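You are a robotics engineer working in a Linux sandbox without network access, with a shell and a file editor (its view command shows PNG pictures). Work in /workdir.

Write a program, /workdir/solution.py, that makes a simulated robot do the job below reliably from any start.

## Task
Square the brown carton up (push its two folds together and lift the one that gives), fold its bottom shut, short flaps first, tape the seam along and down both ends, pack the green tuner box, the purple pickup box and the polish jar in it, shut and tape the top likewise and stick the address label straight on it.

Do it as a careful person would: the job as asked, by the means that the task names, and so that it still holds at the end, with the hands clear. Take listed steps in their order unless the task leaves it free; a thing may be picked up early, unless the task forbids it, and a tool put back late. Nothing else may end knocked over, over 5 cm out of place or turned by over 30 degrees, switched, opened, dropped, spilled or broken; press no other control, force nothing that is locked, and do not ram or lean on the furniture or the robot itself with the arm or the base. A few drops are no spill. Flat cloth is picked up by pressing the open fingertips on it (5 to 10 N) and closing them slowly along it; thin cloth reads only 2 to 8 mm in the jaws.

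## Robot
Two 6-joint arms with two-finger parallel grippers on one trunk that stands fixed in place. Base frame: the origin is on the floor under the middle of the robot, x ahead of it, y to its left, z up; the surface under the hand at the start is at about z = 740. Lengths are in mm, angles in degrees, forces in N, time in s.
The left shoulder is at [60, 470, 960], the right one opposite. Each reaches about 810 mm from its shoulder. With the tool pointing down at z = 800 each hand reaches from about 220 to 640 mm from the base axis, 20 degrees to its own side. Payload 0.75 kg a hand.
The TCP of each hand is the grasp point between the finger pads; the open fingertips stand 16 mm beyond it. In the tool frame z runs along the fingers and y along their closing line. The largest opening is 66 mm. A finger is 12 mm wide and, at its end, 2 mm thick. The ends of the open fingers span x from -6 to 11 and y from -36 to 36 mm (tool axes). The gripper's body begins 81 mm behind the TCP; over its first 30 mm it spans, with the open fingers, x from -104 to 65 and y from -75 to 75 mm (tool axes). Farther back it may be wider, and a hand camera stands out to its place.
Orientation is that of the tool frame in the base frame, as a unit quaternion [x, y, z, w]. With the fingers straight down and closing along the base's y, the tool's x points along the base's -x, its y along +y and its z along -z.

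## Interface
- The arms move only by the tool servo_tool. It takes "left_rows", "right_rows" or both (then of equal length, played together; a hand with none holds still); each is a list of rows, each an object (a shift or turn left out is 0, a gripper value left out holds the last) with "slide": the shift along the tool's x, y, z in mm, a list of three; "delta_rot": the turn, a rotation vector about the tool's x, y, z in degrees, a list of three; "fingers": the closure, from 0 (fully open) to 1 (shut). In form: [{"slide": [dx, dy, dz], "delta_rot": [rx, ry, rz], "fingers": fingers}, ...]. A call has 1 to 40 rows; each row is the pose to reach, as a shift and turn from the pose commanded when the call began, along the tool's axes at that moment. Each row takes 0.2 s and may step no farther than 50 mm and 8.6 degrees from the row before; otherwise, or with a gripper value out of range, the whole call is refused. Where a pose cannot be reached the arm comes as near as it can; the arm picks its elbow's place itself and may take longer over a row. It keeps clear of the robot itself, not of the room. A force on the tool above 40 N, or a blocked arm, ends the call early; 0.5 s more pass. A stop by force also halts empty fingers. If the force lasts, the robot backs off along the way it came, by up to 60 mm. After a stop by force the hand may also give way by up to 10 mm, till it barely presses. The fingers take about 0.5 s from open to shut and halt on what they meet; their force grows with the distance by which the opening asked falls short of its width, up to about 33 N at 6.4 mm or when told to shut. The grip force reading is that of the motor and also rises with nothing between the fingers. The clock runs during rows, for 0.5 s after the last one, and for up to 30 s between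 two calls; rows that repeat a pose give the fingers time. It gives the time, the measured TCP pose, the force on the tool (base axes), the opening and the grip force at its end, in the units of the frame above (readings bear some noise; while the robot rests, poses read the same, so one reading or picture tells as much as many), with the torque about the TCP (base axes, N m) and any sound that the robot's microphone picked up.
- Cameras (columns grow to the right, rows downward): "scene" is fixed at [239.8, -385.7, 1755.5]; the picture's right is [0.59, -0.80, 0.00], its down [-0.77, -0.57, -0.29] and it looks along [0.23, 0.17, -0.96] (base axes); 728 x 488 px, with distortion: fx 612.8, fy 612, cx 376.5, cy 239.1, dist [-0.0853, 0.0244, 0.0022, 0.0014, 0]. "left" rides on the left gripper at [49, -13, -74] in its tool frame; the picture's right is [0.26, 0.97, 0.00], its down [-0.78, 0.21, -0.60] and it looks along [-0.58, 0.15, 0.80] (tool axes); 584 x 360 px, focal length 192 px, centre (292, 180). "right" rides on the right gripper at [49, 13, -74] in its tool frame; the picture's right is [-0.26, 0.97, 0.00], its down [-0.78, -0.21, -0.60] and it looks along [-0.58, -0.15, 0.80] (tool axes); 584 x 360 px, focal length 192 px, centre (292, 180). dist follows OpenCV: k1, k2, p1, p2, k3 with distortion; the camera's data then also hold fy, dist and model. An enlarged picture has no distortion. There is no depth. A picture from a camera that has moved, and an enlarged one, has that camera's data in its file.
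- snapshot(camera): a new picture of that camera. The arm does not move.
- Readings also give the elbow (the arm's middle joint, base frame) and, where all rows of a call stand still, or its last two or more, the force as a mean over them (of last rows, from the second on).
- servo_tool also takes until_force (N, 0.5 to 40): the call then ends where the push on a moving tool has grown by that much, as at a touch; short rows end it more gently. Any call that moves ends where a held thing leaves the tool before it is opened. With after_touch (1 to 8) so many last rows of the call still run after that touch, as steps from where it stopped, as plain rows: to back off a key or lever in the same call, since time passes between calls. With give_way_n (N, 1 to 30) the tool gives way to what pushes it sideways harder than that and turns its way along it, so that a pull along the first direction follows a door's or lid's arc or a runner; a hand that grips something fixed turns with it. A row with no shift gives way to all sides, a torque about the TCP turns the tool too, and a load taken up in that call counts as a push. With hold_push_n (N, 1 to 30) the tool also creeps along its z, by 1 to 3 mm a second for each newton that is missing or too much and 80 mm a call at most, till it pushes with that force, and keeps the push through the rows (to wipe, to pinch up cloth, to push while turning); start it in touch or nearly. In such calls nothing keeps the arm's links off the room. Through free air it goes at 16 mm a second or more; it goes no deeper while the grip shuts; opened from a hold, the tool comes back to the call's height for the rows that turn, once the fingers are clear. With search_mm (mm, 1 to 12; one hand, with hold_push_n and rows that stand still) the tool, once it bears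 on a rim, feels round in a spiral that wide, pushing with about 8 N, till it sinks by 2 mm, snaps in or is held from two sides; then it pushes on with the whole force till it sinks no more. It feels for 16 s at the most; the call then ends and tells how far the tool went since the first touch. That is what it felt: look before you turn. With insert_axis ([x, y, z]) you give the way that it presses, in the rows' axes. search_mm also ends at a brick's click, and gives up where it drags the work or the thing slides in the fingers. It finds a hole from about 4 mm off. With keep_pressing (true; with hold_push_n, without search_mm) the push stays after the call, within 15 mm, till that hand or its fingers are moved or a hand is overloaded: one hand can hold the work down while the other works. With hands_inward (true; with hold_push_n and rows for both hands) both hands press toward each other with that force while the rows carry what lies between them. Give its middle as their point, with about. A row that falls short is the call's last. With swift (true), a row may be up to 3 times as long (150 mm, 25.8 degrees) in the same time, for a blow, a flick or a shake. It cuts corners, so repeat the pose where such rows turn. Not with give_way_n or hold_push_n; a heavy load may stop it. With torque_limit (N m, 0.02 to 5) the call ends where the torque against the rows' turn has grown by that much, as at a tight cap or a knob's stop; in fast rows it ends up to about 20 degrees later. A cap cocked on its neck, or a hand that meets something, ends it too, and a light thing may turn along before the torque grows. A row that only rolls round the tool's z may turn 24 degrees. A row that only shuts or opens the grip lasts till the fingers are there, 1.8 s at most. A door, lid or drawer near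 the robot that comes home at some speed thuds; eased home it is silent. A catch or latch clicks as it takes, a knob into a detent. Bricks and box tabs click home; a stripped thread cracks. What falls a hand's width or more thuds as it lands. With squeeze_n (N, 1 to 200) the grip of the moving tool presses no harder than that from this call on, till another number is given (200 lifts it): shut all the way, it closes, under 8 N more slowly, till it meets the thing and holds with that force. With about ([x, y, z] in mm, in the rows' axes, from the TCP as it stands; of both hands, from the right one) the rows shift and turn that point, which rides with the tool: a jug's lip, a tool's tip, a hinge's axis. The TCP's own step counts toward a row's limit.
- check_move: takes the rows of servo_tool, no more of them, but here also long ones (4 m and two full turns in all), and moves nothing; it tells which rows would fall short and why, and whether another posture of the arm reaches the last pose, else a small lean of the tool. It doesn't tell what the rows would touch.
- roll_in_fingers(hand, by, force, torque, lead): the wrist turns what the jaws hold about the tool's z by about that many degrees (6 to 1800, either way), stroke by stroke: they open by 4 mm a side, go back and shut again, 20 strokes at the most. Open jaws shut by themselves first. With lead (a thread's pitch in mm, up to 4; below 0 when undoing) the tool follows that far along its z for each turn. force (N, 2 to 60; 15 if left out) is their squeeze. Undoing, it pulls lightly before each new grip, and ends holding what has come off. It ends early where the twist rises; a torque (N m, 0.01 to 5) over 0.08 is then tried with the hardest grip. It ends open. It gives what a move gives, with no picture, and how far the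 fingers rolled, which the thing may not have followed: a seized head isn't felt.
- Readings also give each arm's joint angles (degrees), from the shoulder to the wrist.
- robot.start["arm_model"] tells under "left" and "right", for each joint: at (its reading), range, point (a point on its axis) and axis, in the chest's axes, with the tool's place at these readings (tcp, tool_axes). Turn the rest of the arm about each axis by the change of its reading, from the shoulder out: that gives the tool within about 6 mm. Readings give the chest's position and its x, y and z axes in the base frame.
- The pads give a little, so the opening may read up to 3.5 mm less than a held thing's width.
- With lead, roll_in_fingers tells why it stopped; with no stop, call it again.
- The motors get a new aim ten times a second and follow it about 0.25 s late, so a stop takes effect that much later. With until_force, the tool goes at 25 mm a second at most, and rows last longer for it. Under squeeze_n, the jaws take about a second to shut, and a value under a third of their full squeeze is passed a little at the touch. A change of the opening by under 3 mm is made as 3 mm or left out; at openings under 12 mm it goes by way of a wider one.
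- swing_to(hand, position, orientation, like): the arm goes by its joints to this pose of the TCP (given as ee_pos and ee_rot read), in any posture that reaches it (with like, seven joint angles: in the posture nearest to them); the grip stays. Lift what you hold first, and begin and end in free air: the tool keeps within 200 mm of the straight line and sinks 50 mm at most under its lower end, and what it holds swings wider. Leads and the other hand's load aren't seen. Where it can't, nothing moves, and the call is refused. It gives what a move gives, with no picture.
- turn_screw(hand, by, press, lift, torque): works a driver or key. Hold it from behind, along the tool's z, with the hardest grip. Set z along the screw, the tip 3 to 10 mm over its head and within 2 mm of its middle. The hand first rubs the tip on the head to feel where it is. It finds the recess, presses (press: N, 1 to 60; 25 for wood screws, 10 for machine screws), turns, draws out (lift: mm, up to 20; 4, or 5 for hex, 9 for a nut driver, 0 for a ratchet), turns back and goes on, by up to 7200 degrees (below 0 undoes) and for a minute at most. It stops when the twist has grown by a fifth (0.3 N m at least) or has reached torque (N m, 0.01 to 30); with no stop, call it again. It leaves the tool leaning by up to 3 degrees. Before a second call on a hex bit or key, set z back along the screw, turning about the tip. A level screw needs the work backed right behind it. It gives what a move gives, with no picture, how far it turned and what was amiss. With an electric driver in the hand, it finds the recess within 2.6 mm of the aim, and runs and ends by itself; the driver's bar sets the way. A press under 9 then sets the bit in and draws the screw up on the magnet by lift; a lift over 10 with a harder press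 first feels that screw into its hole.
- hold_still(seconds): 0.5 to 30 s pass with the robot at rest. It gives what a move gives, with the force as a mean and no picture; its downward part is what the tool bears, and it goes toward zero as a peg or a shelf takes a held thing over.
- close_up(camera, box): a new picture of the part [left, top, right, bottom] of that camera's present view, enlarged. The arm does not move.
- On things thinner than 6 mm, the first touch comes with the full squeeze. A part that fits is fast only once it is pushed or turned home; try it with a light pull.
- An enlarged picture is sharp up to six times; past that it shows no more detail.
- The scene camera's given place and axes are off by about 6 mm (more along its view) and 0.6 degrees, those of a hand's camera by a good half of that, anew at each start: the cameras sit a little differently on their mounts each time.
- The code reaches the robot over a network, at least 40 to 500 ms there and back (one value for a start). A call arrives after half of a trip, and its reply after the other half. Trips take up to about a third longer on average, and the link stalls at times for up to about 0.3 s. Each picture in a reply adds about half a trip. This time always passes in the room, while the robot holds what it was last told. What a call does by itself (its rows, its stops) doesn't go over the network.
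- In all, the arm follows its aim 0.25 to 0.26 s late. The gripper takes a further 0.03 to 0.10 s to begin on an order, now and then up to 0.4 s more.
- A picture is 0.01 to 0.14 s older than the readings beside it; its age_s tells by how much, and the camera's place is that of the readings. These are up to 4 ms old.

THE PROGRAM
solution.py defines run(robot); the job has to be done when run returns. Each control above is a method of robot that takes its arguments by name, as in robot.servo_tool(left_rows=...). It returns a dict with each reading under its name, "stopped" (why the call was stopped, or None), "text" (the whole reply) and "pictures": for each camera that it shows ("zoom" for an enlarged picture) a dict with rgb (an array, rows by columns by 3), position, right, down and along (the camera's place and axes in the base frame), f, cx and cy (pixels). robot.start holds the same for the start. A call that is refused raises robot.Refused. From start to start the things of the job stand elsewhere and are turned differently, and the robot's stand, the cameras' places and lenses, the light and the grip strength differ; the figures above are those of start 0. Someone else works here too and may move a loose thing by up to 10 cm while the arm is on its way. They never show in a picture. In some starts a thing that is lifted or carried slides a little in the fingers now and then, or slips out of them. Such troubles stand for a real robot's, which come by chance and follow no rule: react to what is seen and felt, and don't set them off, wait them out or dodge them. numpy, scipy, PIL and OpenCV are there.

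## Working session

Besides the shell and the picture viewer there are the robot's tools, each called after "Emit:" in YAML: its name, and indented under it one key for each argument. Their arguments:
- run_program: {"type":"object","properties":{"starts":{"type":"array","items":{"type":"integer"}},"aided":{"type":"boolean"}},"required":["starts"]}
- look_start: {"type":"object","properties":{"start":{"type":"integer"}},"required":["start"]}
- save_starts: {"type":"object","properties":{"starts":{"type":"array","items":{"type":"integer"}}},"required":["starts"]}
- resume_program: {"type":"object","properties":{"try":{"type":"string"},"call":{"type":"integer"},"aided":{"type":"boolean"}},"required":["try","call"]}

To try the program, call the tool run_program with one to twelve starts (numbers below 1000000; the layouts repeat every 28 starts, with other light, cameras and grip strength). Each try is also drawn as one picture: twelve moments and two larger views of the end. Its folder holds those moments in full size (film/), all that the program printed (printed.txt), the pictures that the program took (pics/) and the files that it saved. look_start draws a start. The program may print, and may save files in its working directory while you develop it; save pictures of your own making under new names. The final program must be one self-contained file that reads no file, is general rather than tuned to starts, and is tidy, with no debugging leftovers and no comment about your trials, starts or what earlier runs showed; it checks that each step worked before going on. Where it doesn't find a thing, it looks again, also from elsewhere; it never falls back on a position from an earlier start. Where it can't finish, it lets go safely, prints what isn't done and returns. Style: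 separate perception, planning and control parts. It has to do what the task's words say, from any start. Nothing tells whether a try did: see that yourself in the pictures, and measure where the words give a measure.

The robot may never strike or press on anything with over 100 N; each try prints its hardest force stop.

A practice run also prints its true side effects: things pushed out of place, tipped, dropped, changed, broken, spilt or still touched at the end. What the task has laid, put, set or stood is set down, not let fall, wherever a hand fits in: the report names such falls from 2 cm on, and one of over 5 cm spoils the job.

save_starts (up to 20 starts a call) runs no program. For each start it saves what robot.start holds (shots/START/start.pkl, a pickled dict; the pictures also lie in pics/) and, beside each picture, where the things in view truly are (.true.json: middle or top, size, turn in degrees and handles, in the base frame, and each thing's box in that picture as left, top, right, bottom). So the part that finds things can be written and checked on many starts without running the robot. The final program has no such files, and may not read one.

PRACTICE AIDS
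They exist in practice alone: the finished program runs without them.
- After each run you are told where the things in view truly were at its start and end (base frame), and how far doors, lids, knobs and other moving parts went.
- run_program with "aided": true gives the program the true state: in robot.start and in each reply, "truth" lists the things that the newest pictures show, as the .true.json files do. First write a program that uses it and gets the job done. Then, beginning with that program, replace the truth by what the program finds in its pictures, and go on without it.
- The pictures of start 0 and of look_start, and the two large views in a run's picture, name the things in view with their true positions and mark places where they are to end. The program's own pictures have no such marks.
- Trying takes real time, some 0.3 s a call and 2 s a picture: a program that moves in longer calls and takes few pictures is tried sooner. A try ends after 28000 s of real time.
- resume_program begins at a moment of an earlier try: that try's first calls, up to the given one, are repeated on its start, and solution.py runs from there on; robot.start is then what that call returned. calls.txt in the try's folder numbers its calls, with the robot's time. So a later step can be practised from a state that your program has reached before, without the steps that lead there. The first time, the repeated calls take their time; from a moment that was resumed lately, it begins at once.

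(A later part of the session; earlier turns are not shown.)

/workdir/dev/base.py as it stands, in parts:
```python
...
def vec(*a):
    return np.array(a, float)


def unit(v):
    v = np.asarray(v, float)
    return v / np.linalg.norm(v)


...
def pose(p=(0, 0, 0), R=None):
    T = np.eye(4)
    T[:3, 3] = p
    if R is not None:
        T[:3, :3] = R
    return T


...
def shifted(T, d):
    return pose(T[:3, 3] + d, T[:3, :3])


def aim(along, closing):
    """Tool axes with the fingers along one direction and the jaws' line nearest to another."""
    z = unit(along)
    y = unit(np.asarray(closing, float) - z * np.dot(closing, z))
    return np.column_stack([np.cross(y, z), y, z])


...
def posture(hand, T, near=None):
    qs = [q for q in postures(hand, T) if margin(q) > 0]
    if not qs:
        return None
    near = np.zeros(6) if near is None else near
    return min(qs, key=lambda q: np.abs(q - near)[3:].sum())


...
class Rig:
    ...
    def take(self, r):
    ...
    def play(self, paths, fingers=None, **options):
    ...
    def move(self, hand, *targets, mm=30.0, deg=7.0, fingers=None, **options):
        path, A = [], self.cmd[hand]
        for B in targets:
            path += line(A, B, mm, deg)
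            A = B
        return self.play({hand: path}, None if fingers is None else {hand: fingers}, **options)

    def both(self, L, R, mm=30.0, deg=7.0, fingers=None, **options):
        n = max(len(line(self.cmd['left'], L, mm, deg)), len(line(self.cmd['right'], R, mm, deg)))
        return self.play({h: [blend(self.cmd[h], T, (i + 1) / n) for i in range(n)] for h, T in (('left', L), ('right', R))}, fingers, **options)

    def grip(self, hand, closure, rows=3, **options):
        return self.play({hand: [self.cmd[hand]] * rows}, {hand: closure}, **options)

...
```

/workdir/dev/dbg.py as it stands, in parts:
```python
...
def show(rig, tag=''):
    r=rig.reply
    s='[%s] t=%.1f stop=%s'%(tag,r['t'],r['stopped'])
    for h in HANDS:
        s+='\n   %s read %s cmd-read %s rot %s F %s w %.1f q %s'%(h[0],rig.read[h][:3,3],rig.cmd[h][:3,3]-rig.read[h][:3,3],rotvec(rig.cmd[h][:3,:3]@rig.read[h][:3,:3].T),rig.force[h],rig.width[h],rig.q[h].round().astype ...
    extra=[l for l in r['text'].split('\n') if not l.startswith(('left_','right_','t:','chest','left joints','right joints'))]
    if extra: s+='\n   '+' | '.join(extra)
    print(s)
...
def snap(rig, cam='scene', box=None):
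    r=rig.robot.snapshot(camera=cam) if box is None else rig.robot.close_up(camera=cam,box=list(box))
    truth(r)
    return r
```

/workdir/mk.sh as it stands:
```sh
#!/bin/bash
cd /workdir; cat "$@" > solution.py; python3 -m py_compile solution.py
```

Emit:
run_program:
  starts: [4]
  aided: true

```text
start 4: the program ran to its end; ended at 24 s after 26 calls; force stops 0; side effects: none; picture: runs/004_start4/film.png
truly, at the start (base frame, mm): brown carton middle [445.0, -115.0, 742.0], turned -90.0 degrees; green tuner box middle [444.0, 108.0, 757.0], turned 102.0 degrees; brown carton inside top [400.0, -115.0, 828.0], turned -90.0 degrees; purple pickup box middle [332.0, 126.0, 759.0], turned 155.0 degrees; polish jar middle [353.0, 249.0, 761.0], turned -56.0 degrees; address label middle [516.0, 125.0, 815.0], turned -90.0 degrees; label feeder middle [576.0, 125.0, 777.0], turned -90.0 degrees; brown carton left bottom flap middle [355.0, -80.0, 749.0], turned to 0.0 degrees (shut 90.0, open 0.0); brown carton front bottom flap middle [351.0, -115.0, 742.0], turned to 0.0 degrees (shut 90.0, open 0.0); brown carton back bottom flap middle [351.0, -285.0, 752.0], turned to 0.0 degrees (shut 90.0, open 0.0); brown carton left wall middle [445.0, -80.0, 749.0], turned to 2.0 degrees (shut 90.0, open 0.0); brown carton back wall middle [445.0, -285.0, 752.0], turned to 178.0 degrees (shut 90.0, open 0.0); brown carton right bottom flap middle [355.0, -320.0, 745.0], turned to -0.0 degrees (shut 90.0, open 0.0); brown carton right wall middle [445.0, -320.0, 745.0], turned to 2.0 degrees (shut 90.0, open 0.0); brown carton left top flap middle [535.0, -80.0, 749.0], turned to 0.0 degrees (shut 90.0, open 0.0); brown carton front top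 flap middle [539.0, -115.0, 742.0], turned to 0.0 degrees (shut 90.0, open 0.0)
truly, at the end (base frame, mm): brown carton middle [445.0, -115.0, 742.0], turned -90.0 degrees; green tuner box middle [444.0, 108.0, 757.0], turned 102.0 degrees; brown carton inside top [400.0, -115.0, 828.0], turned -90.0 degrees; purple pickup box middle [332.0, 126.0, 759.0], turned 155.0 degrees; address label middle [516.0, 125.0, 815.0], turned -90.0 degrees; brown carton left wall middle [445.0, -80.0, 749.0], turned to 2.0 degrees (shut 90.0, open 0.0); red tape gun middle [464.0, -541.0, 769.0], turned 10.0 degrees; brown carton right wall middle [445.0, -320.0, 745.0], turned to 2.0 degrees (shut 90.0, open 0.0); brown carton left bottom flap middle [355.0, -80.0, 749.0], turned to 0.0 degrees (shut 90.0, open 0.0); brown carton left top flap middle [535.0, -80.0, 749.0], turned to 0.0 degrees (shut 90.0, open 0.0); brown carton right bottom flap middle [355.0, -320.0, 745.0], turned to -0.0 degrees (shut 90.0, open 0.0); brown carton right top flap middle [535.0, -320.0, 745.0], turned to -0.0 degrees (shut 90.0, open 0.0); brown carton back wall middle [445.0, -285.0, 752.0], turned to 178.0 degrees (shut 90.0, open 0.0); brown carton front bottom flap middle [351.0, -115.0, 742.0], turned to 0.0 degrees (shut 90.0, open 0.0); brown carton back bottom flap middle [351.0, -285.0, 752.0], turned to 0.0 degrees (shut 90.0, open 0.0); brown carton back top flap middle [539.0, -285.0, 752.0], turned to 0.0 degrees (shut 90.0, open 0.0)
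truly, parts that move: brown carton left bottom flap turns from 90 (shut) to 0 (open) degrees: 0 at the start, 0 to 0 on the way, 0 at the end; brown carton front bottom flap turns from 90 (shut) to 0 (open) degrees: 0 at the start, 0 to 0 on the way, 0 at the end; brown carton back bottom flap turns from 90 (shut) to 0 (open) degrees: 0 at the start, 0 to 0 on the way, 0 at the end; brown carton left wall turns from 90 (shut) to 0 (open) degrees: 2 at the start, 2 to 2 on the way, 2 at the end; brown carton back wall turns from 90 (shut) to 0 (open) degrees: 178 at the start, 178 to 178 on the way, 178 at the end; brown carton right bottom flap turns from 90 (shut) to 0 (open) degrees: -0 at the start, -0 to -0 on the way, -0 at the end; brown carton right wall turns from 90 (shut) to 0 (open) degrees: 2 at the start, 2 to 2 on the way, 2 at the end; brown carton left top flap turns from 90 (shut) to 0 (open) degrees: 0 at the start, 0 to 0 on the way, 0 at the end
d [ 0.2 -2.2 -3.1] rot [-0.5 -0.  -0.1] F [-4.8 -0.5  5. ] w 0.0 q [  5  28 112   1  40   4]
[right down 27] t=18.0 stop=None
   l read [446.1  28.7 758.2] cmd-read [ -1.1   1.3 -15.2] rot [0.1 0.2 0. ] F [-1.7  2.5 17.4] w 0.0 q [49 64 41  0 75 49]
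   r read [ 445.2 -433.   766.6] cmd-read [-0.2 -2.  -3.6] rot [-0.6  0.3 -0. ] F [-3.4 -1.6  6.3] w 0.0 q [  5  28 112   1  40   4]
[right down 31] t=18.9 stop=None
   l read [446.1  28.7 758.2] cmd-read [ -1.1   1.3 -15.2] rot [0.1 0.2 0. ] F [-2.1  2.3 17.1] w 0.0 q [49 64 41  0 75 49]
   r read [ 445.  -432.7  762.2] cmd-read [ 0.  -2.3 -3.2] rot [-0.6  0.1 -0. ] F [-3.3 -1.4  4.9] w 0.0 q [  5  29 112   1  39   4]
[right down 35] t=19.9 stop=None
   l read [446.2  28.7 758.2] cmd-read [ -1.2   1.3 -15.2] rot [0.1 0.2 0. ] F [-3.5  1.4 17.8] w 0.0 q [49 64 41  0 75 49]
   r read [ 445.1 -433.   758.4] cmd-read [-0.1 -2.  -3.4] rot [-0.6  0.2  0. ] F [-3.5 -0.7  3.9] w 0.0 q [  5  29 112   1  38   4]
[right down 39] t=20.8 stop=None
   l read [446.2  28.7 758.2] cmd-read [ -1.2   1.3 -15.2] rot [0.1 0.2 0. ] F [-2.   2.8 15.7] w 0.0 q [49 64 41  0 75 49]
   r read [ 444.6 -432.5  755.7] cmd-read [ 0.4 -2.5 -4.7] rot [-0.6  0.1 -0.1] F [-8.9 -2.2  9.3] w 0.0 q [  5  30 112   1  38   4]
[right down 43] t=21.7 stop=None
   l read [446.4  28.6 758.1] cmd-read [ -1.4   1.4 -15.1] rot [0.2 0.3 0. ] F [-2.5  3.9 15.9] w 0.0 q [49 64 41  0 74 49]
   r read [ 444.8 -432.6  755.6] cmd-read [ 0.2 -2.4 -8.6] rot [-0.6  0.2 -0.1] F [-6.2 -2.1 20.7] w 0.0 q [  5  30 112   1  38   4]
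[right down 47] t=22.6 stop=None
   l read [446.5  28.5 758. ] cmd-read [ -1.5   1.5 -15. ] rot [0.2 0.3 0. ] F [-3.3  3.3 15.1] w 0.0 q [49 64 41  0 74 49]
   r read [ 444.9 -432.6  755.4] cmd-read [  0.1  -2.4 -12.4] rot [-0.6  0.3 -0.1] F [-11.8  -2.7  29. ] w 0.0 q [  5  30 112   1  38   4]
   truth: C [445.0, -115.0, 742.0] yaw -90.0 tilt 0; left wall=2; red tape gun [464.0, -541.0, 769.0] yaw 10.0 tilt 0; right wall=2; left B=0; left T=0; right B=0; right T=0; back wall=178; front B=0; front T=0; back B=0
   truth: C [445.0, -115.0, 742.0] yaw -90.0 tilt 0; left wall=2; red tape gun [464.0, -541.0, 769.0] yaw 10.0 tilt 0; right wall=2; left B=0; left T=0; right B=0; right T=0; back wall=178; front B=0; back B=0; back T=0
   truth: C [445.0, -115.0, 742.0] yaw -90.0 tilt 0; left wall=2; red tape gun [464.0, -541.0, 769.0] yaw 10.0 tilt 0; right wall=2; left B=0; left T=0; right B=0; right T=0; back wall=178; front B=0; back B=0; back T=0
```

```bash
cd /workdir; grep -A1 "left down" runs/004_start4/printed.txt | grep " l " ; grep -A2 -E "above|low" runs/004_start4/printed.txt; cat > dev/mont.py <<'EOF'
import sys,glob,cv2,numpy as np,os
# usage: mont.py rundir [cols] [width] [filter...]
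d=sys.argv[1]; d=d if os.path.isdir(d) else sorted(glob.glob('/workdir/runs/%03d_*'%int(d)))[0] if d!='last' else sorted(glob.glob('/workdir/runs/*'))[-1]
cols=int(sys.argv[2]); w=int(sys.argv[3]); sel=sys.argv[4:]
fs=[f for f in sorted(glob.glob(d+'/pics/*.png')) if not os.path.basename(f).startswith('000')]
if sel:
    out=[]
    for s in sel:
        if ':' in s: out+=fs[slice(*[int(a) if a else None for a in s.split(':')])]
        else: out+=[f for f in fs if s in os.path.basename(f)]
    fs=out
h=int(w*0.66); ims=[]
for f in fs:
    im=cv2.imread(f); k=min(w/im.shape[1],h/im.shape[0]); im=cv2.resize(im,None,fx=k,fy=k,interpolation=cv2.INTER_AREA)
    im=(255*(im/255.)**0.75).astype(np.uint8)
    c=np.zeros((h,w,3),np.uint8); c[:im.shape[0],:im.shape[1]]=im[:h,:w]
    cv2.putText(c,os.path.basename(f)[:-4],(5,18),0,0.55,(0,255,255),1); ims.append(c)
while len(ims)%cols: ims.append(np.zeros_like(ims[0]))
cv2.imwrite('/workdir/tmp/m.jpg',np.vstack([np.hstack(ims[i:i+cols]) for i in range(0,len(ims),cols)]),[1,88]); print(d,len(fs))
EOF
python3 dev/mont.py last 3 520
```

```text
   l read [445.5  28.8 780. ] cmd-read [-0.5  1.2 -5. ] rot [-0.1  0.2 -0.2] F [-6.4  8.1  2.9] w 0.0 q [49 62 41  0 77 49]
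   l read [445.7  28.9 775.9] cmd-read [-0.7  1.1 -4.9] rot [-0.2  0.1 -0.2] F [-8.8 10.7  3.4] w 0.0 q [49 63 41  0 77 49]
   l read [445.9  28.6 773.5] cmd-read [-0.9  1.4 -6.5] rot [ 0.   0.3 -0.2] F [-5.   5.1  4.1] w 0.0 q [49 63 41  0 76 49]
   l read [445.6  29.  768. ] cmd-read [-0.6  1.  -5. ] rot [-0.2  0.1 -0.2] F [-9.1 10.7  2.8] w 0.0 q [49 64 41  0 76 49]
   l read [446.7  28.  766.2] cmd-read [-1.7  2.  -7.2] rot [ 0.2  0.4 -0.1] F [-1.2  0.5  3.1] w 0.0 q [49 64 41  0 75 49]
   l read [445.7  29.2 759.5] cmd-read [-0.7  0.8 -4.5] rot [-0.1  0.1 -0.1] F [-12.8  14.4   3.8] w 0.0 q [49 64 40  0 75 49]
   l read [446.1  28.6 758.3] cmd-read [-1.1  1.4 -7.3] rot [-0.1  0.2 -0. ] F [-12.7  13.5   7.4] w 0.0 q [49 64 40  0 75 49]
   l read [446.1  28.6 758.3] cmd-read [ -1.1   1.4 -11.3] rot [0.  0.1 0. ] F [-8.3  9.5 10.4] w 0.0 q [49 64 41  0 75 49]
   l read [446.1  28.7 758.3] cmd-read [ -1.1   1.3 -15.3] rot [0.1 0.2 0.1] F [-0.4 -1.3 17. ] w 0.0 q [49 64 41  0 75 49]
[above] t=3.3 stop=None
   l read [402.4  32.4 903. ] cmd-read [-2.4 -2.4 -3. ] rot [-0.   0.4 -0.1] F [-11.9  15.7  -2.4] w 0.0 q [52 46 49  0 85 52]
   r read [ 401.  -477.5  904.3] cmd-read [-1.  -2.5 -4.3] rot [-0.6  0.7 -0. ] F [2.1 0.7 6. ] w 0.0 q [ -2   4 116   1  59  -2]
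[low] t=5.1 stop=None
   l read [443.9  30.  793.8] cmd-read [ 1.1  0.  -3.8] rot [-0.2  0.1 -0.1] F [-14.4  16.    2.6] w 0.0 q [49 61 41  0 78 49]
   r read [ 440.6 -434.9  791.3] cmd-read [ 4.4 -0.1 -1.3] rot [-0.5 -0.3 -0. ] F [-11.4  -2.5   4.6] w 0.0 q [  5  24 112   1  44   4]
/workdir/runs/004_start4 6
```

View /workdir/tmp/m.jpg

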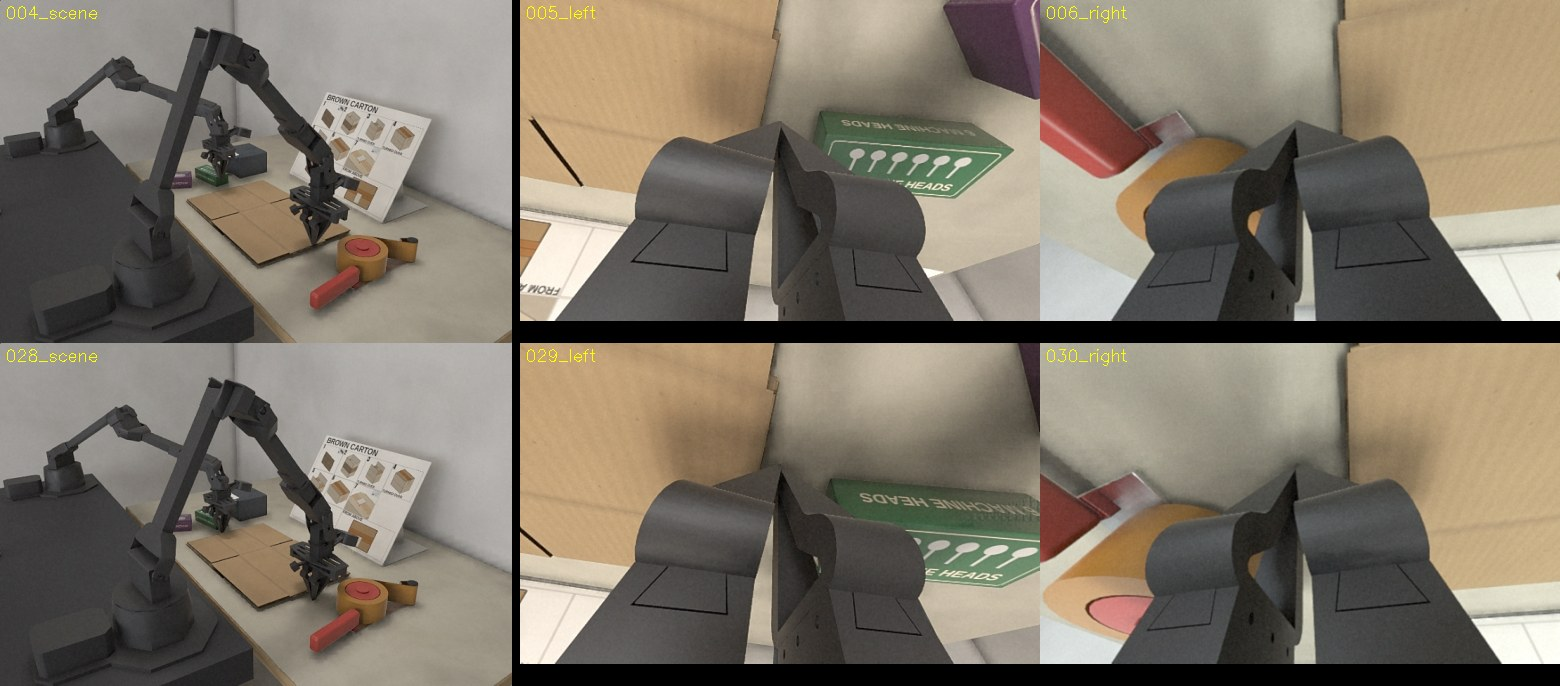

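```bash
cd /workdir; cat >> dev/dbg.py <<'EOF'
def zoom_at(rig, P, half, cam='scene'):
    p=rig.robot.start['pictures']['scene'] if cam=='scene' and 'scene' in rig.robot.start.get('pictures',{}) else None
    if p is None:
        if cam=='scene':
            if not hasattr(rig,'_sc'): rig._sc=rig.robot.snapshot(camera='scene')['pictures']['scene']
            p=rig._sc
    d=np.asarray(P,float)-p['position']; z=d@p['along']
    u=p['cx']+p['f']*(d@p['right'])/z; v=p['cy']+p['f']*(d@p['down'])/z; h=half*p['f']/z
    H,W=p['rgb'].shape[:2]
    return snap(rig,cam,[int(max(0,u-1.49*h)),int(max(0,v-h)),int(min(W,u+1.49*h)),int(min(H,v+h))])
import sys, builtins
_log=open('log.txt','w')
def print(*a,**k):
    builtins.print(*a,**k,file=_log); _log.flush()
EOF
cat > dev/e1.py <<'EOF'
def run(robot):
    rig=Rig(robot)
    cam=robot.start['pictures']['scene']['position']
    P=vec(450,-480,900); a=unit(P-cam); side=unit(np.cross(a,Z)); down=np.cross(a,side)
    for closing,name in ((-side,'y across'),(np.cross(down,-side)*-1,'x across')):
        R=aim(down,closing)
        print(name,R,posture('right',pose(P,R)))
        rig.move('right',pose(P,R),fingers=0); show(rig)
        zoom_at(rig,P-down*80,130)
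        rig.grip('right',1)
        zoom_at(rig,P-down*80,130)
    D=aim(-Z,Y)
    rig.move('right',pose((420,-540,900),D),fingers=0); show(rig)
    snap(rig,'right')
    rig.move('right',pose((520,-540,850),D),fingers=0); show(rig)
    snap(rig,'right'); snap(rig,'right',(200,20,400,150))
    rig.move('right',pose((450,-250,950),D),fingers=0); show(rig)
    zoom_at(rig,(464,-541,769),100); zoom_at(rig,(590,-520,769),40)
EOF
./mk.sh dev/base.py dev/dbg.py dev/e1.py
```

```text
(no output)
```

Emit:
run_program:
  starts: [4]

```text
start 4: the program ran to its end; ended at 22 s after 16 calls; force stops 0; side effects: none; picture: runs/005_start4/film.png
truly, at the start (base frame, mm): brown carton middle [445.0, -115.0, 742.0], turned -90.0 degrees; green tuner box middle [444.0, 108.0, 757.0], turned 102.0 degrees; brown carton inside top [400.0, -115.0, 828.0], turned -90.0 degrees; purple pickup box middle [332.0, 126.0, 759.0], turned 155.0 degrees; polish jar middle [353.0, 249.0, 761.0], turned -56.0 degrees; address label middle [516.0, 125.0, 815.0], turned -90.0 degrees; label feeder middle [576.0, 125.0, 777.0], turned -90.0 degrees; brown carton left bottom flap middle [355.0, -80.0, 749.0], turned to 0.0 degrees (shut 90.0, open 0.0); brown carton front bottom flap middle [351.0, -115.0, 742.0], turned to 0.0 degrees (shut 90.0, open 0.0); brown carton back bottom flap middle [351.0, -285.0, 752.0], turned to 0.0 degrees (shut 90.0, open 0.0); brown carton left wall middle [445.0, -80.0, 749.0], turned to 2.0 degrees (shut 90.0, open 0.0); brown carton back wall middle [445.0, -285.0, 752.0], turned to 178.0 degrees (shut 90.0, open 0.0); brown carton right bottom flap middle [355.0, -320.0, 745.0], turned to -0.0 degrees (shut 90.0, open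 0.0); brown carton right wall middle [445.0, -320.0, 745.0], turned to 2.0 degrees (shut 90.0, open 0.0); brown carton left top flap middle [535.0, -80.0, 749.0], turned to 0.0 degrees (shut 90.0, open 0.0); brown carton front top flap middle [539.0, -115.0, 742.0], turned to 0.0 degrees (shut 90.0, open 0.0)
truly, at the end (base frame, mm): brown carton middle [445.0, -115.0, 742.0], turned -90.0 degrees; green tuner box middle [444.0, 108.0, 757.0], turned 102.0 degrees; brown carton inside top [400.0, -115.0, 828.0], turned -90.0 degrees; purple pickup box middle [332.0, 126.0, 759.0], turned 155.0 degrees; polish jar middle [353.0, 249.0, 761.0], turned -56.0 degrees; address label middle [516.0, 125.0, 815.0], turned -90.0 degrees; brown carton back wall middle [445.0, -285.0, 752.0], turned to 178.0 degrees (shut 90.0, open 0.0); brown carton right wall middle [445.0, -320.0, 745.0], turned to 2.0 degrees (shut 90.0, open 0.0); brown carton back top flap middle [539.0, -285.0, 752.0], turned to 0.0 degrees (shut 90.0, open 0.0); brown carton back bottom flap middle [351.0, -285.0, 752.0], turned to 0.0 degrees (shut 90.0, open 0.0); brown carton right top flap middle [535.0, -320.0, 745.0], turned to -0.0 degrees (shut 90.0, open 0.0); brown carton right bottom flap middle [355.0, -320.0, 745.0], turned to -0.0 degrees (shut 90.0, open 0.0); brown carton left wall middle [445.0, -80.0, 749.0], turned to 2.0 degrees (shut 90.0, open 0.0); brown carton front top flap middle [539.0, -115.0, 742.0], turned to 0.0 degrees (shut 90.0, open 0.0); brown carton front bottom flap middle [351.0, -115.0, 742.0], turned to 0.0 degrees (shut 90.0, open 0.0); brown carton left top flap middle [535.0, -80.0, 749.0], turned to 0.0 degrees (shut 90.0, open 0.0)
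truly, parts that move: brown carton left bottom flap turns from 90 (shut) to 0 (open) degrees: 0 at the start, 0 to 0 on the way, 0 at the end; brown carton front bottom flap turns from 90 (shut) to 0 (open) degrees: 0 at the start, 0 to 0 on the way, 0 at the end; brown carton back bottom flap turns from 90 (shut) to 0 (open) degrees: 0 at the start, 0 to 0 on the way, 0 at the end; brown carton left wall turns from 90 (shut) to 0 (open) degrees: 2 at the start, 2 to 2 on the way, 2 at the end; brown carton back wall turns from 90 (shut) to 0 (open) degrees: 178 at the start, 178 to 178 on the way, 178 at the end; brown carton right bottom flap turns from 90 (shut) to 0 (open) degrees: -0 at the start, -0 to -0 on the way, -0 at the end; brown carton right wall turns from 90 (shut) to 0 (open) degrees: 2 at the start, 2 to 2 on the way, 2 at the end; brown carton left top flap turns from 90 (shut) to 0 (open) degrees: 0 at the start, 0 to 0 on the way, 0 at the end
```

```bash
cd /workdir; cat $(ls -d runs/* | tail -1)/log.txt | grep -v " l read"; python3 dev/mont.py last 2 728 0:4
```

```text
y across [[-0.6 -0.7 -0.3]
 [-0.7  0.7 -0.3]
 [ 0.4 -0.  -0.9]] [  6.7  24.4  90.7 -16.2  84.7 -36.5]
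[] t=3.3 stop=None
   r read [ 446.3 -475.9  899.6] cmd-read [ 3.7 -4.1  0.4] rot [-0.8 -0.3  0.3] F [-14.   -0.4   0.2] w 66.0 q [  7  24  91 -15  85 -36]
   truth: 
   truth: 
x across [[ 0.7 -0.6 -0.3]
 [-0.7 -0.7 -0.3]
 [ 0.   0.4 -0.9]] [   6.7   24.4   90.7  -16.2   84.7 -126.5]
[] t=8.9 stop=None
   r read [ 449.2 -477.7  899. ] cmd-read [ 0.8 -2.3  1. ] rot [-0.8  0.1  0.3] F [1.7 0.1 1.5] w 66.0 q [   7   24   91  -15   84 -126]
   truth: 
   truth: 
[] t=16.1 stop=None
   r read [ 419.3 -535.6  890.3] cmd-read [ 0.7 -4.4  9.7] rot [-1.4 -1.5 -0.6] F [14.  -2.5 -1.3] w 66.0 q [-11  11 110   1  61 -12]
   truth: 
[] t=18.0 stop=None
   r read [ 515.4 -537.5  849.5] cmd-read [ 4.6 -2.5  0.5] rot [-1.1 -0.  -0.1] F [-14.    1.9  -0.7] w 66.0 q [ -9  29  90   1  62 -10]
   truth: 
   truth: 
[] t=21.6 stop=None
   r read [ 447.5 -252.4  941.5] cmd-read [2.5 2.4 8.5] rot [ 0.1 -1.1 -0.2] F [-7.2 -4.3 -5.4] w 66.0 q [29 20 86  0 76 29]
   truth: 
   truth: 
/workdir/runs/005_start4 4
```

View /workdir/tmp/m.jpg

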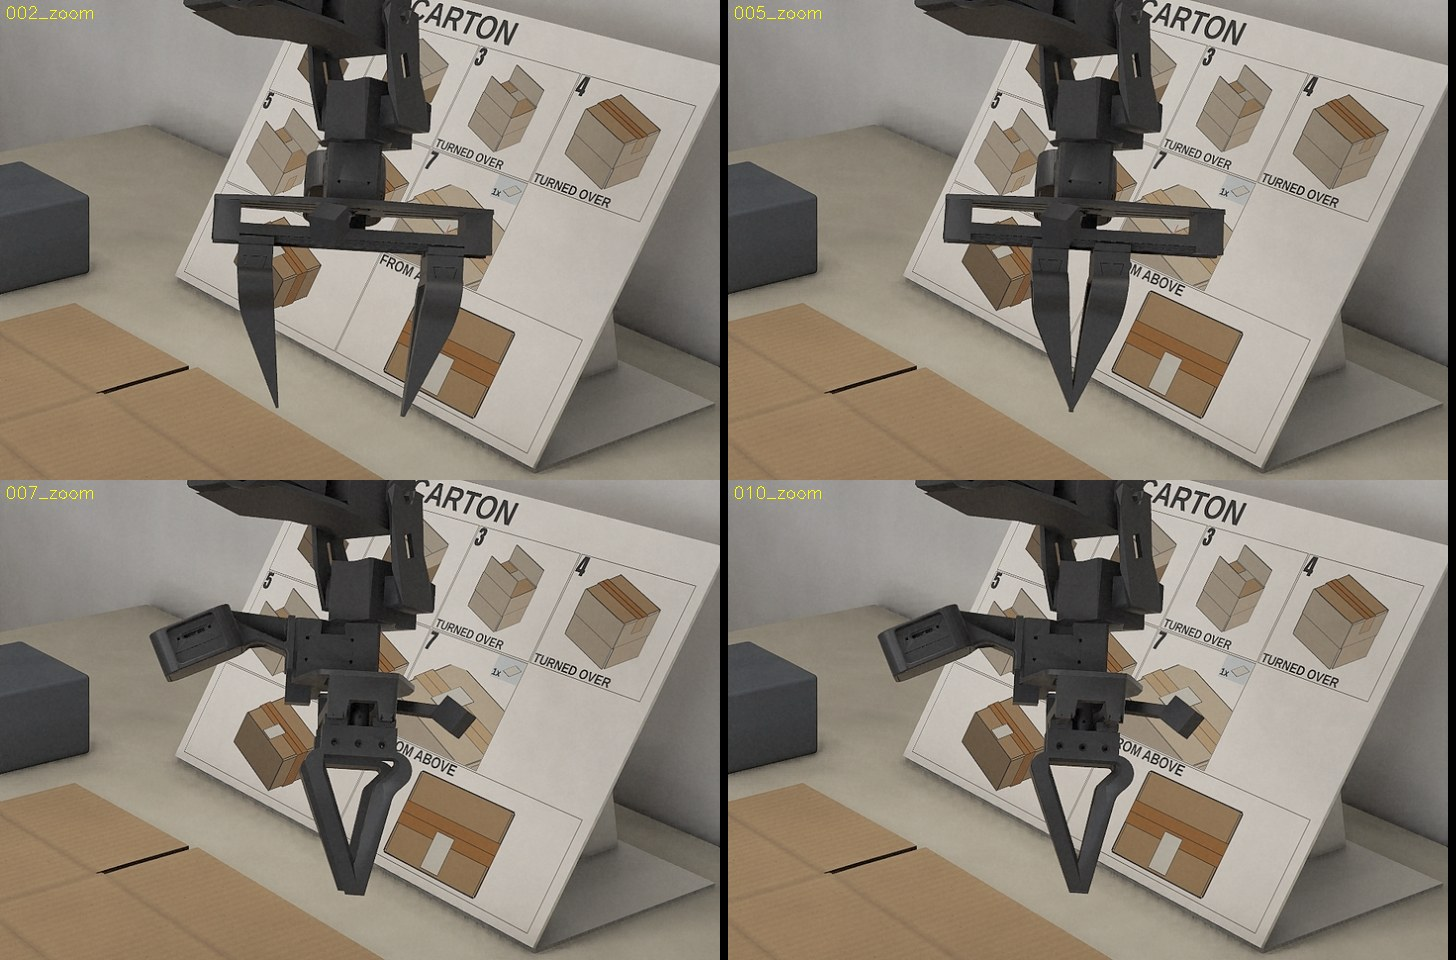

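```bash
cd /workdir; python3 dev/mont.py last 2 728 4: 
```

```text
/workdir/runs/005_start4 5
```

View /workdir/tmp/m.jpg

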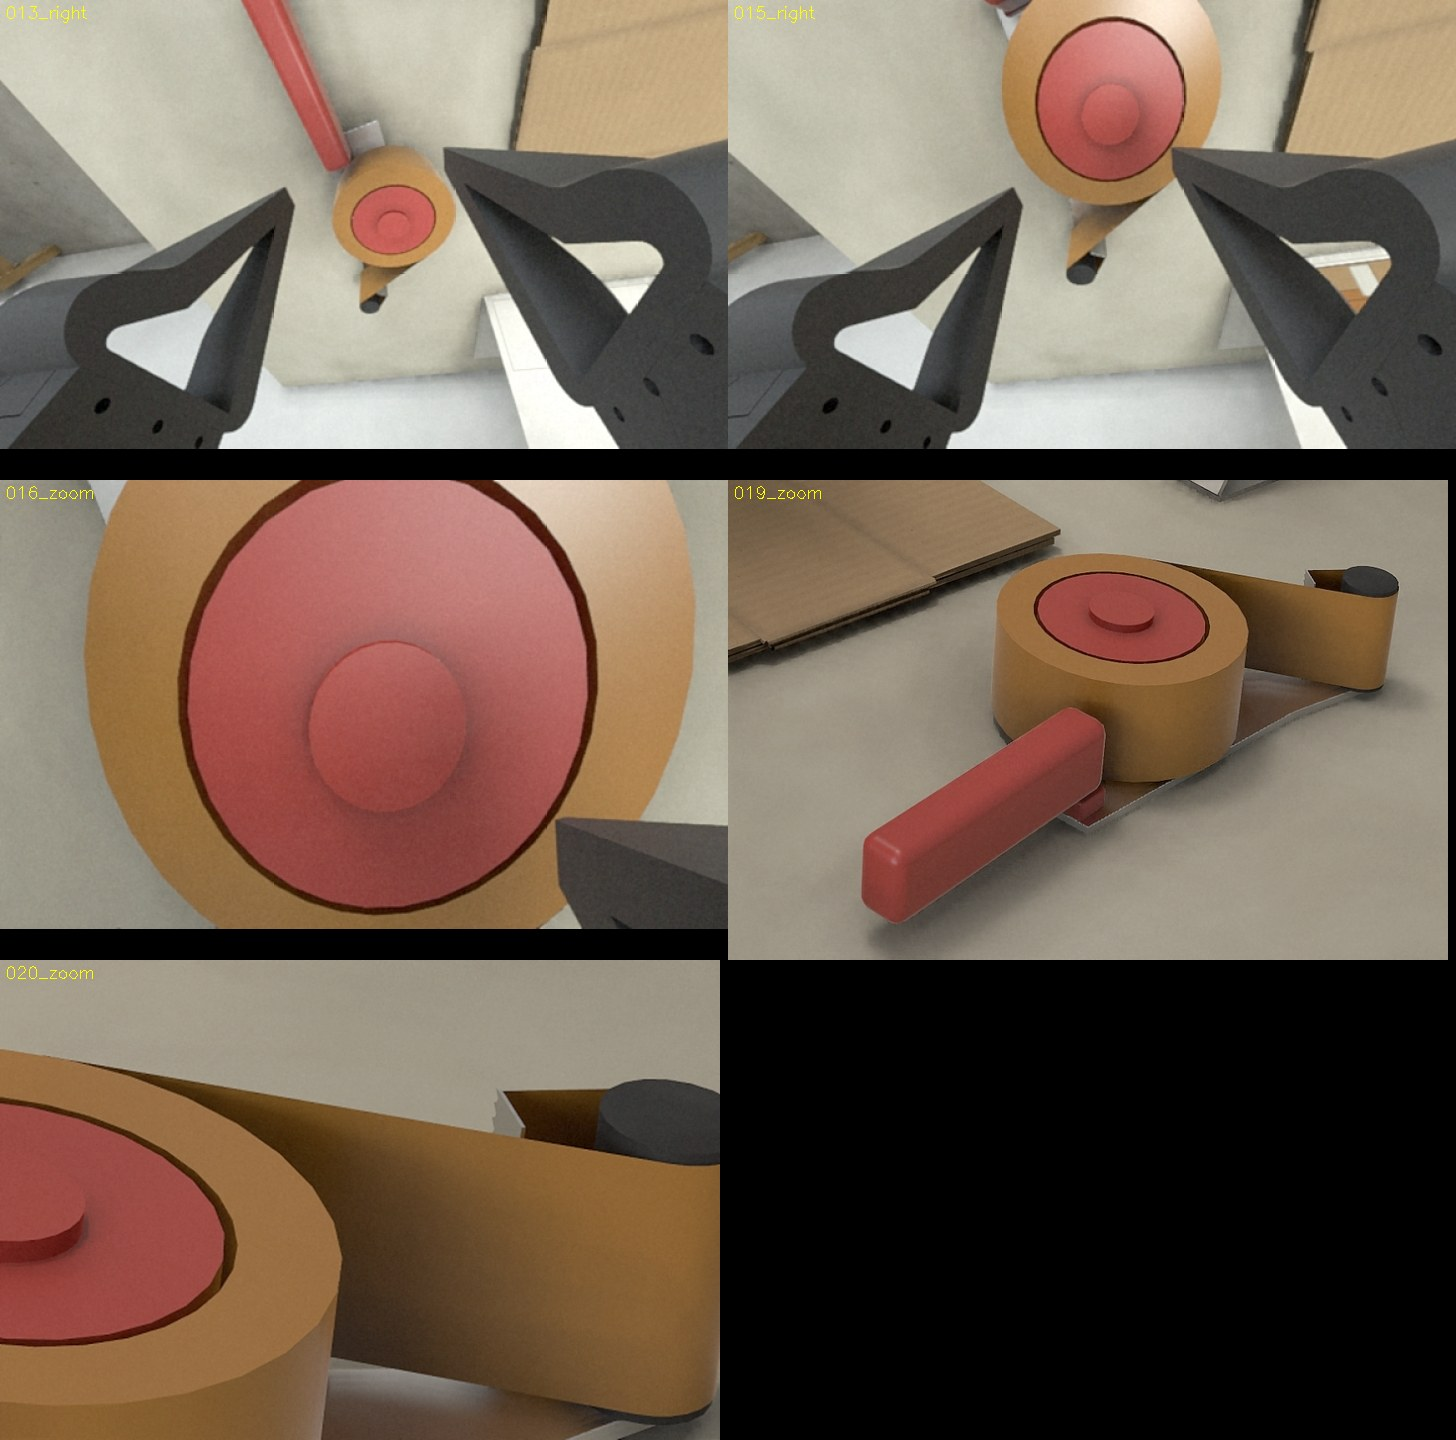

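```bash
cd /workdir; cat >> dev/base.py <<'EOF'


def tip_pose(P, R):
    """The tool pose that has the fingertips' middle at P."""
    return pose(np.asarray(P, float) - 16.0 * R[:, 2], R)
EOF
cat > dev/e2.py <<'EOF'
def tilt(d,a): return unit(-Z*np.cos(np.radians(a))+unit(d)*np.sin(np.radians(a)))
def run(robot):
    rig=Rig(robot)
    RL=aim(tilt(-Y,32),-X); RR=aim(tilt(Y,30),-X)
    print(RL,RR)
    L=tip_pose((445,14,741),RL); R=tip_pose((445,-420,741),RR)
    print(posture('left',L),posture('right',R))
    rig.both(shifted(L,(0,0,120)),shifted(R,(0,0,120)),fingers={'left':0,'right':0}); show(rig,'above')
    rig.both(shifted(L,(0,0,20)),shifted(R,(0,0,20))); show(rig,'low')
    rig.both(L,R,mm=5); show(rig,'low')
    zoom_at(rig,(445,-200,800),200)
    rig.both(shifted(L,(0,-8,0)),shifted(R,(0,26,0)),mm=5); show(rig,'pushed')
    zoom_at(rig,(445,-200,800),200)
    def at(th,pre=8):
        t=np.radians(th); P=vec(445,-235-(170-pre)*np.cos(t),741+(170-pre)*np.sin(t))
        return tip_pose(P,RR)
    for a,b in ((0,10),(10,30),(30,60),(60,90)):
        rig.play({'right':[at(th) for th in np.arange(a+2.5,b+.1,2.5)]}); show(rig,'arc %d'%b)
        zoom_at(rig,(445,-200,800),200)
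    rig.move('right',shifted(rig.cmd['right'],(0,-60,60)),shifted(rig.cmd['right'],(0,-150,100)),mm=10); show(rig,'away')
    zoom_at(rig,(445,-200,800),200)
EOF
./mk.sh dev/base.py dev/dbg.py dev/e2.py
cat > lg.sh <<'EOF'
#!/bin/bash
cat $(ls -d /workdir/runs/* | tail -1)/log.txt
EOF
chmod +x lg.sh
```

```text
(no output)
```

Emit:
run_program:
  starts: [4]
  aided: true

```text
start 4: the program crashed; ended at 17 s after 13 calls; force stops 1, the hardest at 40 N; side effects: parts carton back is still touched; parts carton left is still touched; parts carton back bottom is still touched; picture: runs/006_start4/film.png
truly, at the start (base frame, mm): brown carton middle [445.0, -115.0, 742.0], turned -90.0 degrees; green tuner box middle [444.0, 108.0, 757.0], turned 102.0 degrees; brown carton inside top [400.0, -115.0, 828.0], turned -90.0 degrees; purple pickup box middle [332.0, 126.0, 759.0], turned 155.0 degrees; polish jar middle [353.0, 249.0, 761.0], turned -56.0 degrees; address label middle [516.0, 125.0, 815.0], turned -90.0 degrees; label feeder middle [576.0, 125.0, 777.0], turned -90.0 degrees; brown carton left bottom flap middle [355.0, -80.0, 749.0], turned to 0.0 degrees (shut 90.0, open 0.0); brown carton front bottom flap middle [351.0, -115.0, 742.0], turned to 0.0 degrees (shut 90.0, open 0.0); brown carton back bottom flap middle [351.0, -285.0, 752.0], turned to 0.0 degrees (shut 90.0, open 0.0); brown carton left wall middle [445.0, -80.0, 749.0], turned to 2.0 degrees (shut 90.0, open 0.0); brown carton back wall middle [445.0, -285.0, 752.0], turned to 178.0 degrees (shut 90.0, open 0.0); brown carton right bottom flap middle [355.0, -320.0, 745.0], turned to -0.0 degrees (shut 90.0, open 0.0); brown carton right wall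 middle [445.0, -320.0, 745.0], turned to 2.0 degrees (shut 90.0, open 0.0); brown carton left top flap middle [535.0, -80.0, 749.0], turned to 0.0 degrees (shut 90.0, open 0.0); brown carton front top flap middle [539.0, -115.0, 742.0], turned to 0.0 degrees (shut 90.0, open 0.0)
truly, at the end (base frame, mm): brown carton middle [459.0, -117.0, 745.0], turned -87.0 degrees; green tuner box middle [444.0, 108.0, 757.0], turned 102.0 degrees; brown carton inside top [415.0, -118.0, 831.0], turned -87.0 degrees; purple pickup box middle [332.0, 126.0, 759.0], turned 155.0 degrees; polish jar middle [353.0, 249.0, 761.0], turned -56.0 degrees; address label middle [516.0, 125.0, 815.0], turned -90.0 degrees; brown carton left wall middle [456.0, -57.0, 804.0], turned to 42.6 degrees (shut 90.0, open 0.0); brown carton right wall middle [470.0, -299.0, 807.0], turned to 42.6 degrees (shut 90.0, open 0.0); brown carton right bottom flap middle [380.0, -305.0, 806.0], turned to -1.5 degrees (shut 90.0, open 0.0); brown carton left bottom flap middle [366.0, -62.0, 804.0], turned to 0.0 degrees (shut 90.0, open 0.0); brown carton left top flap middle [546.0, -52.0, 804.0], turned to 0.0 degrees (shut 90.0, open 0.0); brown carton back wall middle [467.0, -239.0, 866.0], turned to 137.4 degrees (shut 90.0, open 0.0); brown carton back bottom flap middle [373.0, -245.0, 866.0], turned to 0.1 degrees (shut 90.0, open 0.0); brown carton right top flap middle [560.0, -294.0, 807.0], turned to -0.0 degrees (shut 90.0, open 0.0); brown carton front bottom flap middle [366.0, -123.0, 745.0], turned to 0.2 degrees (shut 90.0, open 0.0); brown carton front top flap middle [553.0, -111.0, 745.0], turned to 0.0 degrees (shut 90.0, open 0.0)
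truly, parts that move: brown carton left bottom flap turns from 90 (shut) to 0 (open) degrees: 0 at the start, 0 to 0 on the way, 0 at the end; brown carton front bottom flap turns from 90 (shut) to 0 (open) degrees: 0 at the start, 0 to 0.2 on the way, 0.2 at the end; brown carton back bottom flap turns from 90 (shut) to 0 (open) degrees: 0 at the start, 0 to 0.1 on the way, 0.1 at the end; brown carton left wall turns from 90 (shut) to 0 (open) degrees: 2 at the start, 2 to 43 on the way, 42.6 at the end; brown carton back wall turns from 90 (shut) to 0 (open) degrees: 178 at the start, 137 to 178 on the way, 137.4 at the end; brown carton right bottom flap turns from 90 (shut) to 0 (open) degrees: -0 at the start, -1.5 to -0 on the way, -1.5 at the end; brown carton right wall turns from 90 (shut) to 0 (open) degrees: 2 at the start, 2 to 43 on the way, 42.6 at the end; brown carton left top flap turns from 90 (shut) to 0 (open) degrees: 0 at the start, 0 to 0 on the way, 0 at the end
Traceback (most recent call last):
  File "solution.py", line 261, in run
    rig.play({'right':[at(th) for th in np.arange(a+2.5,b+.1,2.5)]}); show(rig,'arc %d'%b)
    ~~~~~~~~^^^^^^^^^^^^^^^^^^^^^^^^^^^^^^^^^^^^^^^^^^^^^^^^^^^^^^^^
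  File "solution.py", line 170, in play
    r = self.take(self.robot.servo_tool(**rows, **options))
                  ~~~~~~~~~~~~~~~~~~~~~^^^^^^^^^^^^^^^^^^^
Refused: row 1 steps farther than a row can; nothing moved
```

```bash
cd /workdir; ./lg.sh; python3 dev/mont.py last 3 520
```

```text
[[ 0.  -1.  -0. ]
 [-0.8  0.  -0.5]
 [ 0.5  0.  -0.8]] [[ 0.  -1.   0. ]
 [-0.9 -0.   0.5]
 [-0.5  0.  -0.9]]
[ 41.6  51.4  74.6  39.6  38.5 103.4] [  -8.6   34.2  111.    41.7   48.  -130.6]
[above] t=3.5 stop=None
   l read [446.5  24.6 878.9] cmd-read [-1.5 -2.1 -4.3] rot [-0.   0.5  0.4] F [-5.8  5.7  2.4] w 66.0 q [ 41  39  73  31  50 115]
   r read [ 441.1 -424.5  875.8] cmd-read [ 3.9 -3.5 -0.9] rot [-0.6  0.   0. ] F [-11.7   2.6   1. ] w 66.0 q [  -8   17  110   35   63 -117]
[low] t=5.0 stop=None
   l read [447.8  21.7 782.4] cmd-read [-2.8  0.8 -7.8] rot [0.3 0.7 0.2] F [-2.7  3.2  3.8] w 66.0 q [ 42  48  74  38  40 106]
   r read [ 447.1 -425.1  779.8] cmd-read [-2.1 -2.9 -4.9] rot [-0.9  0.6 -0.1] F [ 2.2 -1.8  5. ] w 66.0 q [  -8   31  111   41   51 -129]
[low] t=6.6 stop=None
   l read [447.5  21.9 763.1] cmd-read [-2.5  0.6 -8.5] rot [ 0.4  0.6 -0. ] F [-4.7  6.1  5.8] w 66.0 q [ 42  51  74  39  39 104]
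   r read [ 445.2 -424.7  760.7] cmd-read [-0.2 -3.3 -5.8] rot [-1.   0.3 -0. ] F [-5.4 -1.3 10.6] w 66.0 q [  -8   34  111   43   49 -131]
   truth: C [445.0, -115.0, 742.0] yaw -90.0 tilt 0; left wall=2; right wall=2; red tape gun [464.0, -541.0, 769.0] yaw 10.0 tilt 0; left B=0; left T=0; right B=0; right T=0; back wall=178; front B=0; front T=0
[pushed] t=8.8 stop=None
   l read [450.3  16.8 762.6] cmd-read [-5.3 -2.3 -8. ] rot [ 0.4  0.7 -0.2] F [-11.3  13.3   7.9] w 66.0 q [ 42  52  73  39  39 105]
   r read [ 449.  -419.9  760.8] cmd-read [-4.  17.9 -5.9] rot [-0.2  0.7  1. ] F [ -1.3 -22.5  16.9] w 66.0 q [  -7   33  111   43   47 -130]
   truth: C [453.0, -119.0, 742.0] yaw -87.0 tilt 0; left wall=2; right wall=2; right B=0; red tape gun [464.0, -541.0, 769.0] yaw 10.0 tilt 0; left B=0; back wall=178; left T=0; right T=0; back B=0; front B=0
[arc 10] t=10.7 stop=None
   l read [450.4  17.4 762.8] cmd-read [-5.4 -2.9 -8.2] rot [ 0.3  0.7 -0.1] F [-9.1 14.4 10.6] w 66.0 q [ 42  52  73  38  39 105]
   r read [ 447.  -417.1  772.8] cmd-read [-2.  14.6 10.2] rot [ 0.1 -0.2  1.6] F [ 10.1 -16.6  -8.4] w 66.0 q [  -7   31  112   41   49 -126]
   truth: C [456.0, -117.0, 745.0] yaw -86.0 tilt 1; left wall=2; right wall=2; right B=0; red tape gun [464.0, -541.0, 769.0] yaw 10.0 tilt 0; left B=0; back wall=178; left T=0; back B=0; right T=0; front B=0
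[arc 30] t=13.4 stop=None
   l read [451.8  19.2 762.6] cmd-read [-6.8 -4.7 -8. ] rot [0.2 0.8 0.2] F [-8.4 16.2 13.4] w 66.0 q [ 42  52  73  38  39 104]
   r read [ 447.1 -409.5  825.9] cmd-read [-2.1 26.2 10. ] rot [0.9 0.1 1.8] F [  1.4 -23.5  -3.8] w 66.0 q [  -5   23  112   37   54 -118]
   truth: C [456.0, -115.0, 760.0] yaw -87.0 tilt 9; left wall=2; right wall=2; right B=0; left B=0; left T=0; back wall=178; red tape gun [464.0, -541.0, 769.0] yaw 10.0 tilt 0; back B=0; right T=0; front B=0
[arc 60] t=16.6 stop=stopped in row 12 (right hand): the force on the tool passed its limit at 40 N (the readings are from after the stop); the commanded pose is now the measured one
   l read [454.3  20.9 763.3] cmd-read [-9.3 -6.4 -8.7] rot [ 0.4  1.  -0.1] F [ 0.2 -0.1  1.5] w 66.0 q [ 41  51  73  38  39 104]
   r read [ 450.9 -367.9  880.9] cmd-read [0. 0. 0.] rot [0. 0. 0.] F [-4.7 -1.1  2. ] w 66.0 q [   1   17  109   35   58 -107]
   stops so far: 1, the hardest at 40 N | stopped in row 12 (right hand): the force on the tool passed its limit at 40 N (the readings are from after the stop); the commanded pose is now the measured one
   truth: C [459.0, -117.0, 745.0] yaw -87.0 tilt 1; left wall=42; right wall=42; right B=-1; left B=0; left T=0; back wall=137; back B=0; right T=0; front B=0; front T=0
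/workdir/runs/006_start4 5
```

View /workdir/tmp/m.jpg

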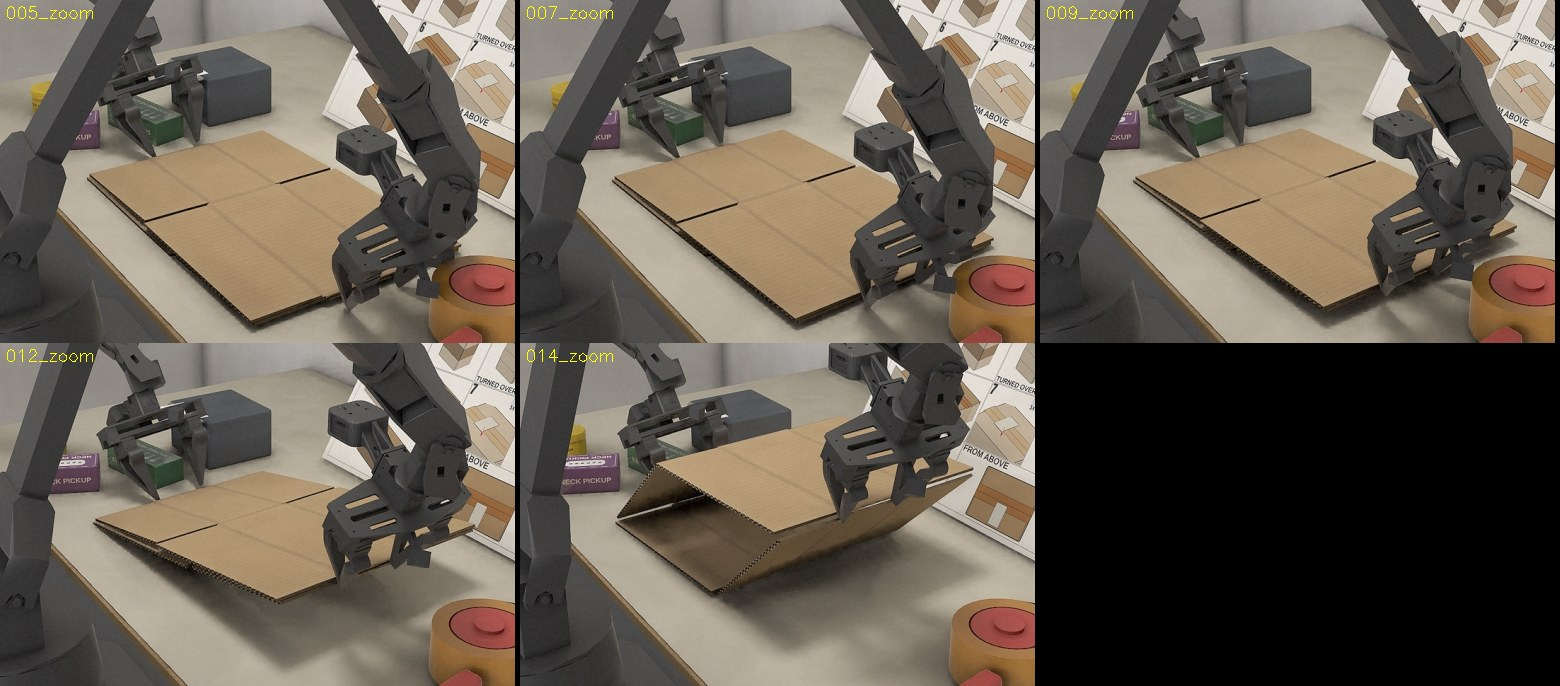

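```bash
cd /workdir; cat runs/006_start4/calls.txt | tail -4; cat > dev/e2.py <<'EOF'
def tilt(d,a): return unit(-Z*np.cos(np.radians(a))+unit(d)*np.sin(np.radians(a)))
def run(robot):
    rig=Rig(robot); show(rig,'resume')
    RR=aim(tilt(Y,30),-X)
    def at(th,pre=0):
        t=np.radians(th); P=vec(465,-237-(170-pre)*np.cos(t),741+(170-pre)*np.sin(t))
        return tip_pose(P,RR)
    def test(tag,back):
        T=rig.cmd['right']
        rig.move('right',shifted(T,(0,-back,0)),mm=10); show(rig,tag)
        snap(rig,'scene',(200,150,560,390))
        rig.take(robot.hold_still(seconds=5)); snap(rig,'scene',(200,150,560,390))
    test('away',40)
    rig.move('right',shifted(at(45),(0,-15,-10)),mm=10)
    rig.play({'right':[at(th,15) for th in np.arange(45,80.1,2.5)]}); show(rig,'arc')
    snap(rig,'scene',(200,150,560,390))
    test('away',80)
EOF
./mk.sh dev/base.py dev/dbg.py dev/e2.py
```

```text
9 13.4 s servo_tool
10 13.6 s close_up
11 16.6 s servo_tool
12 16.9 s close_up
```

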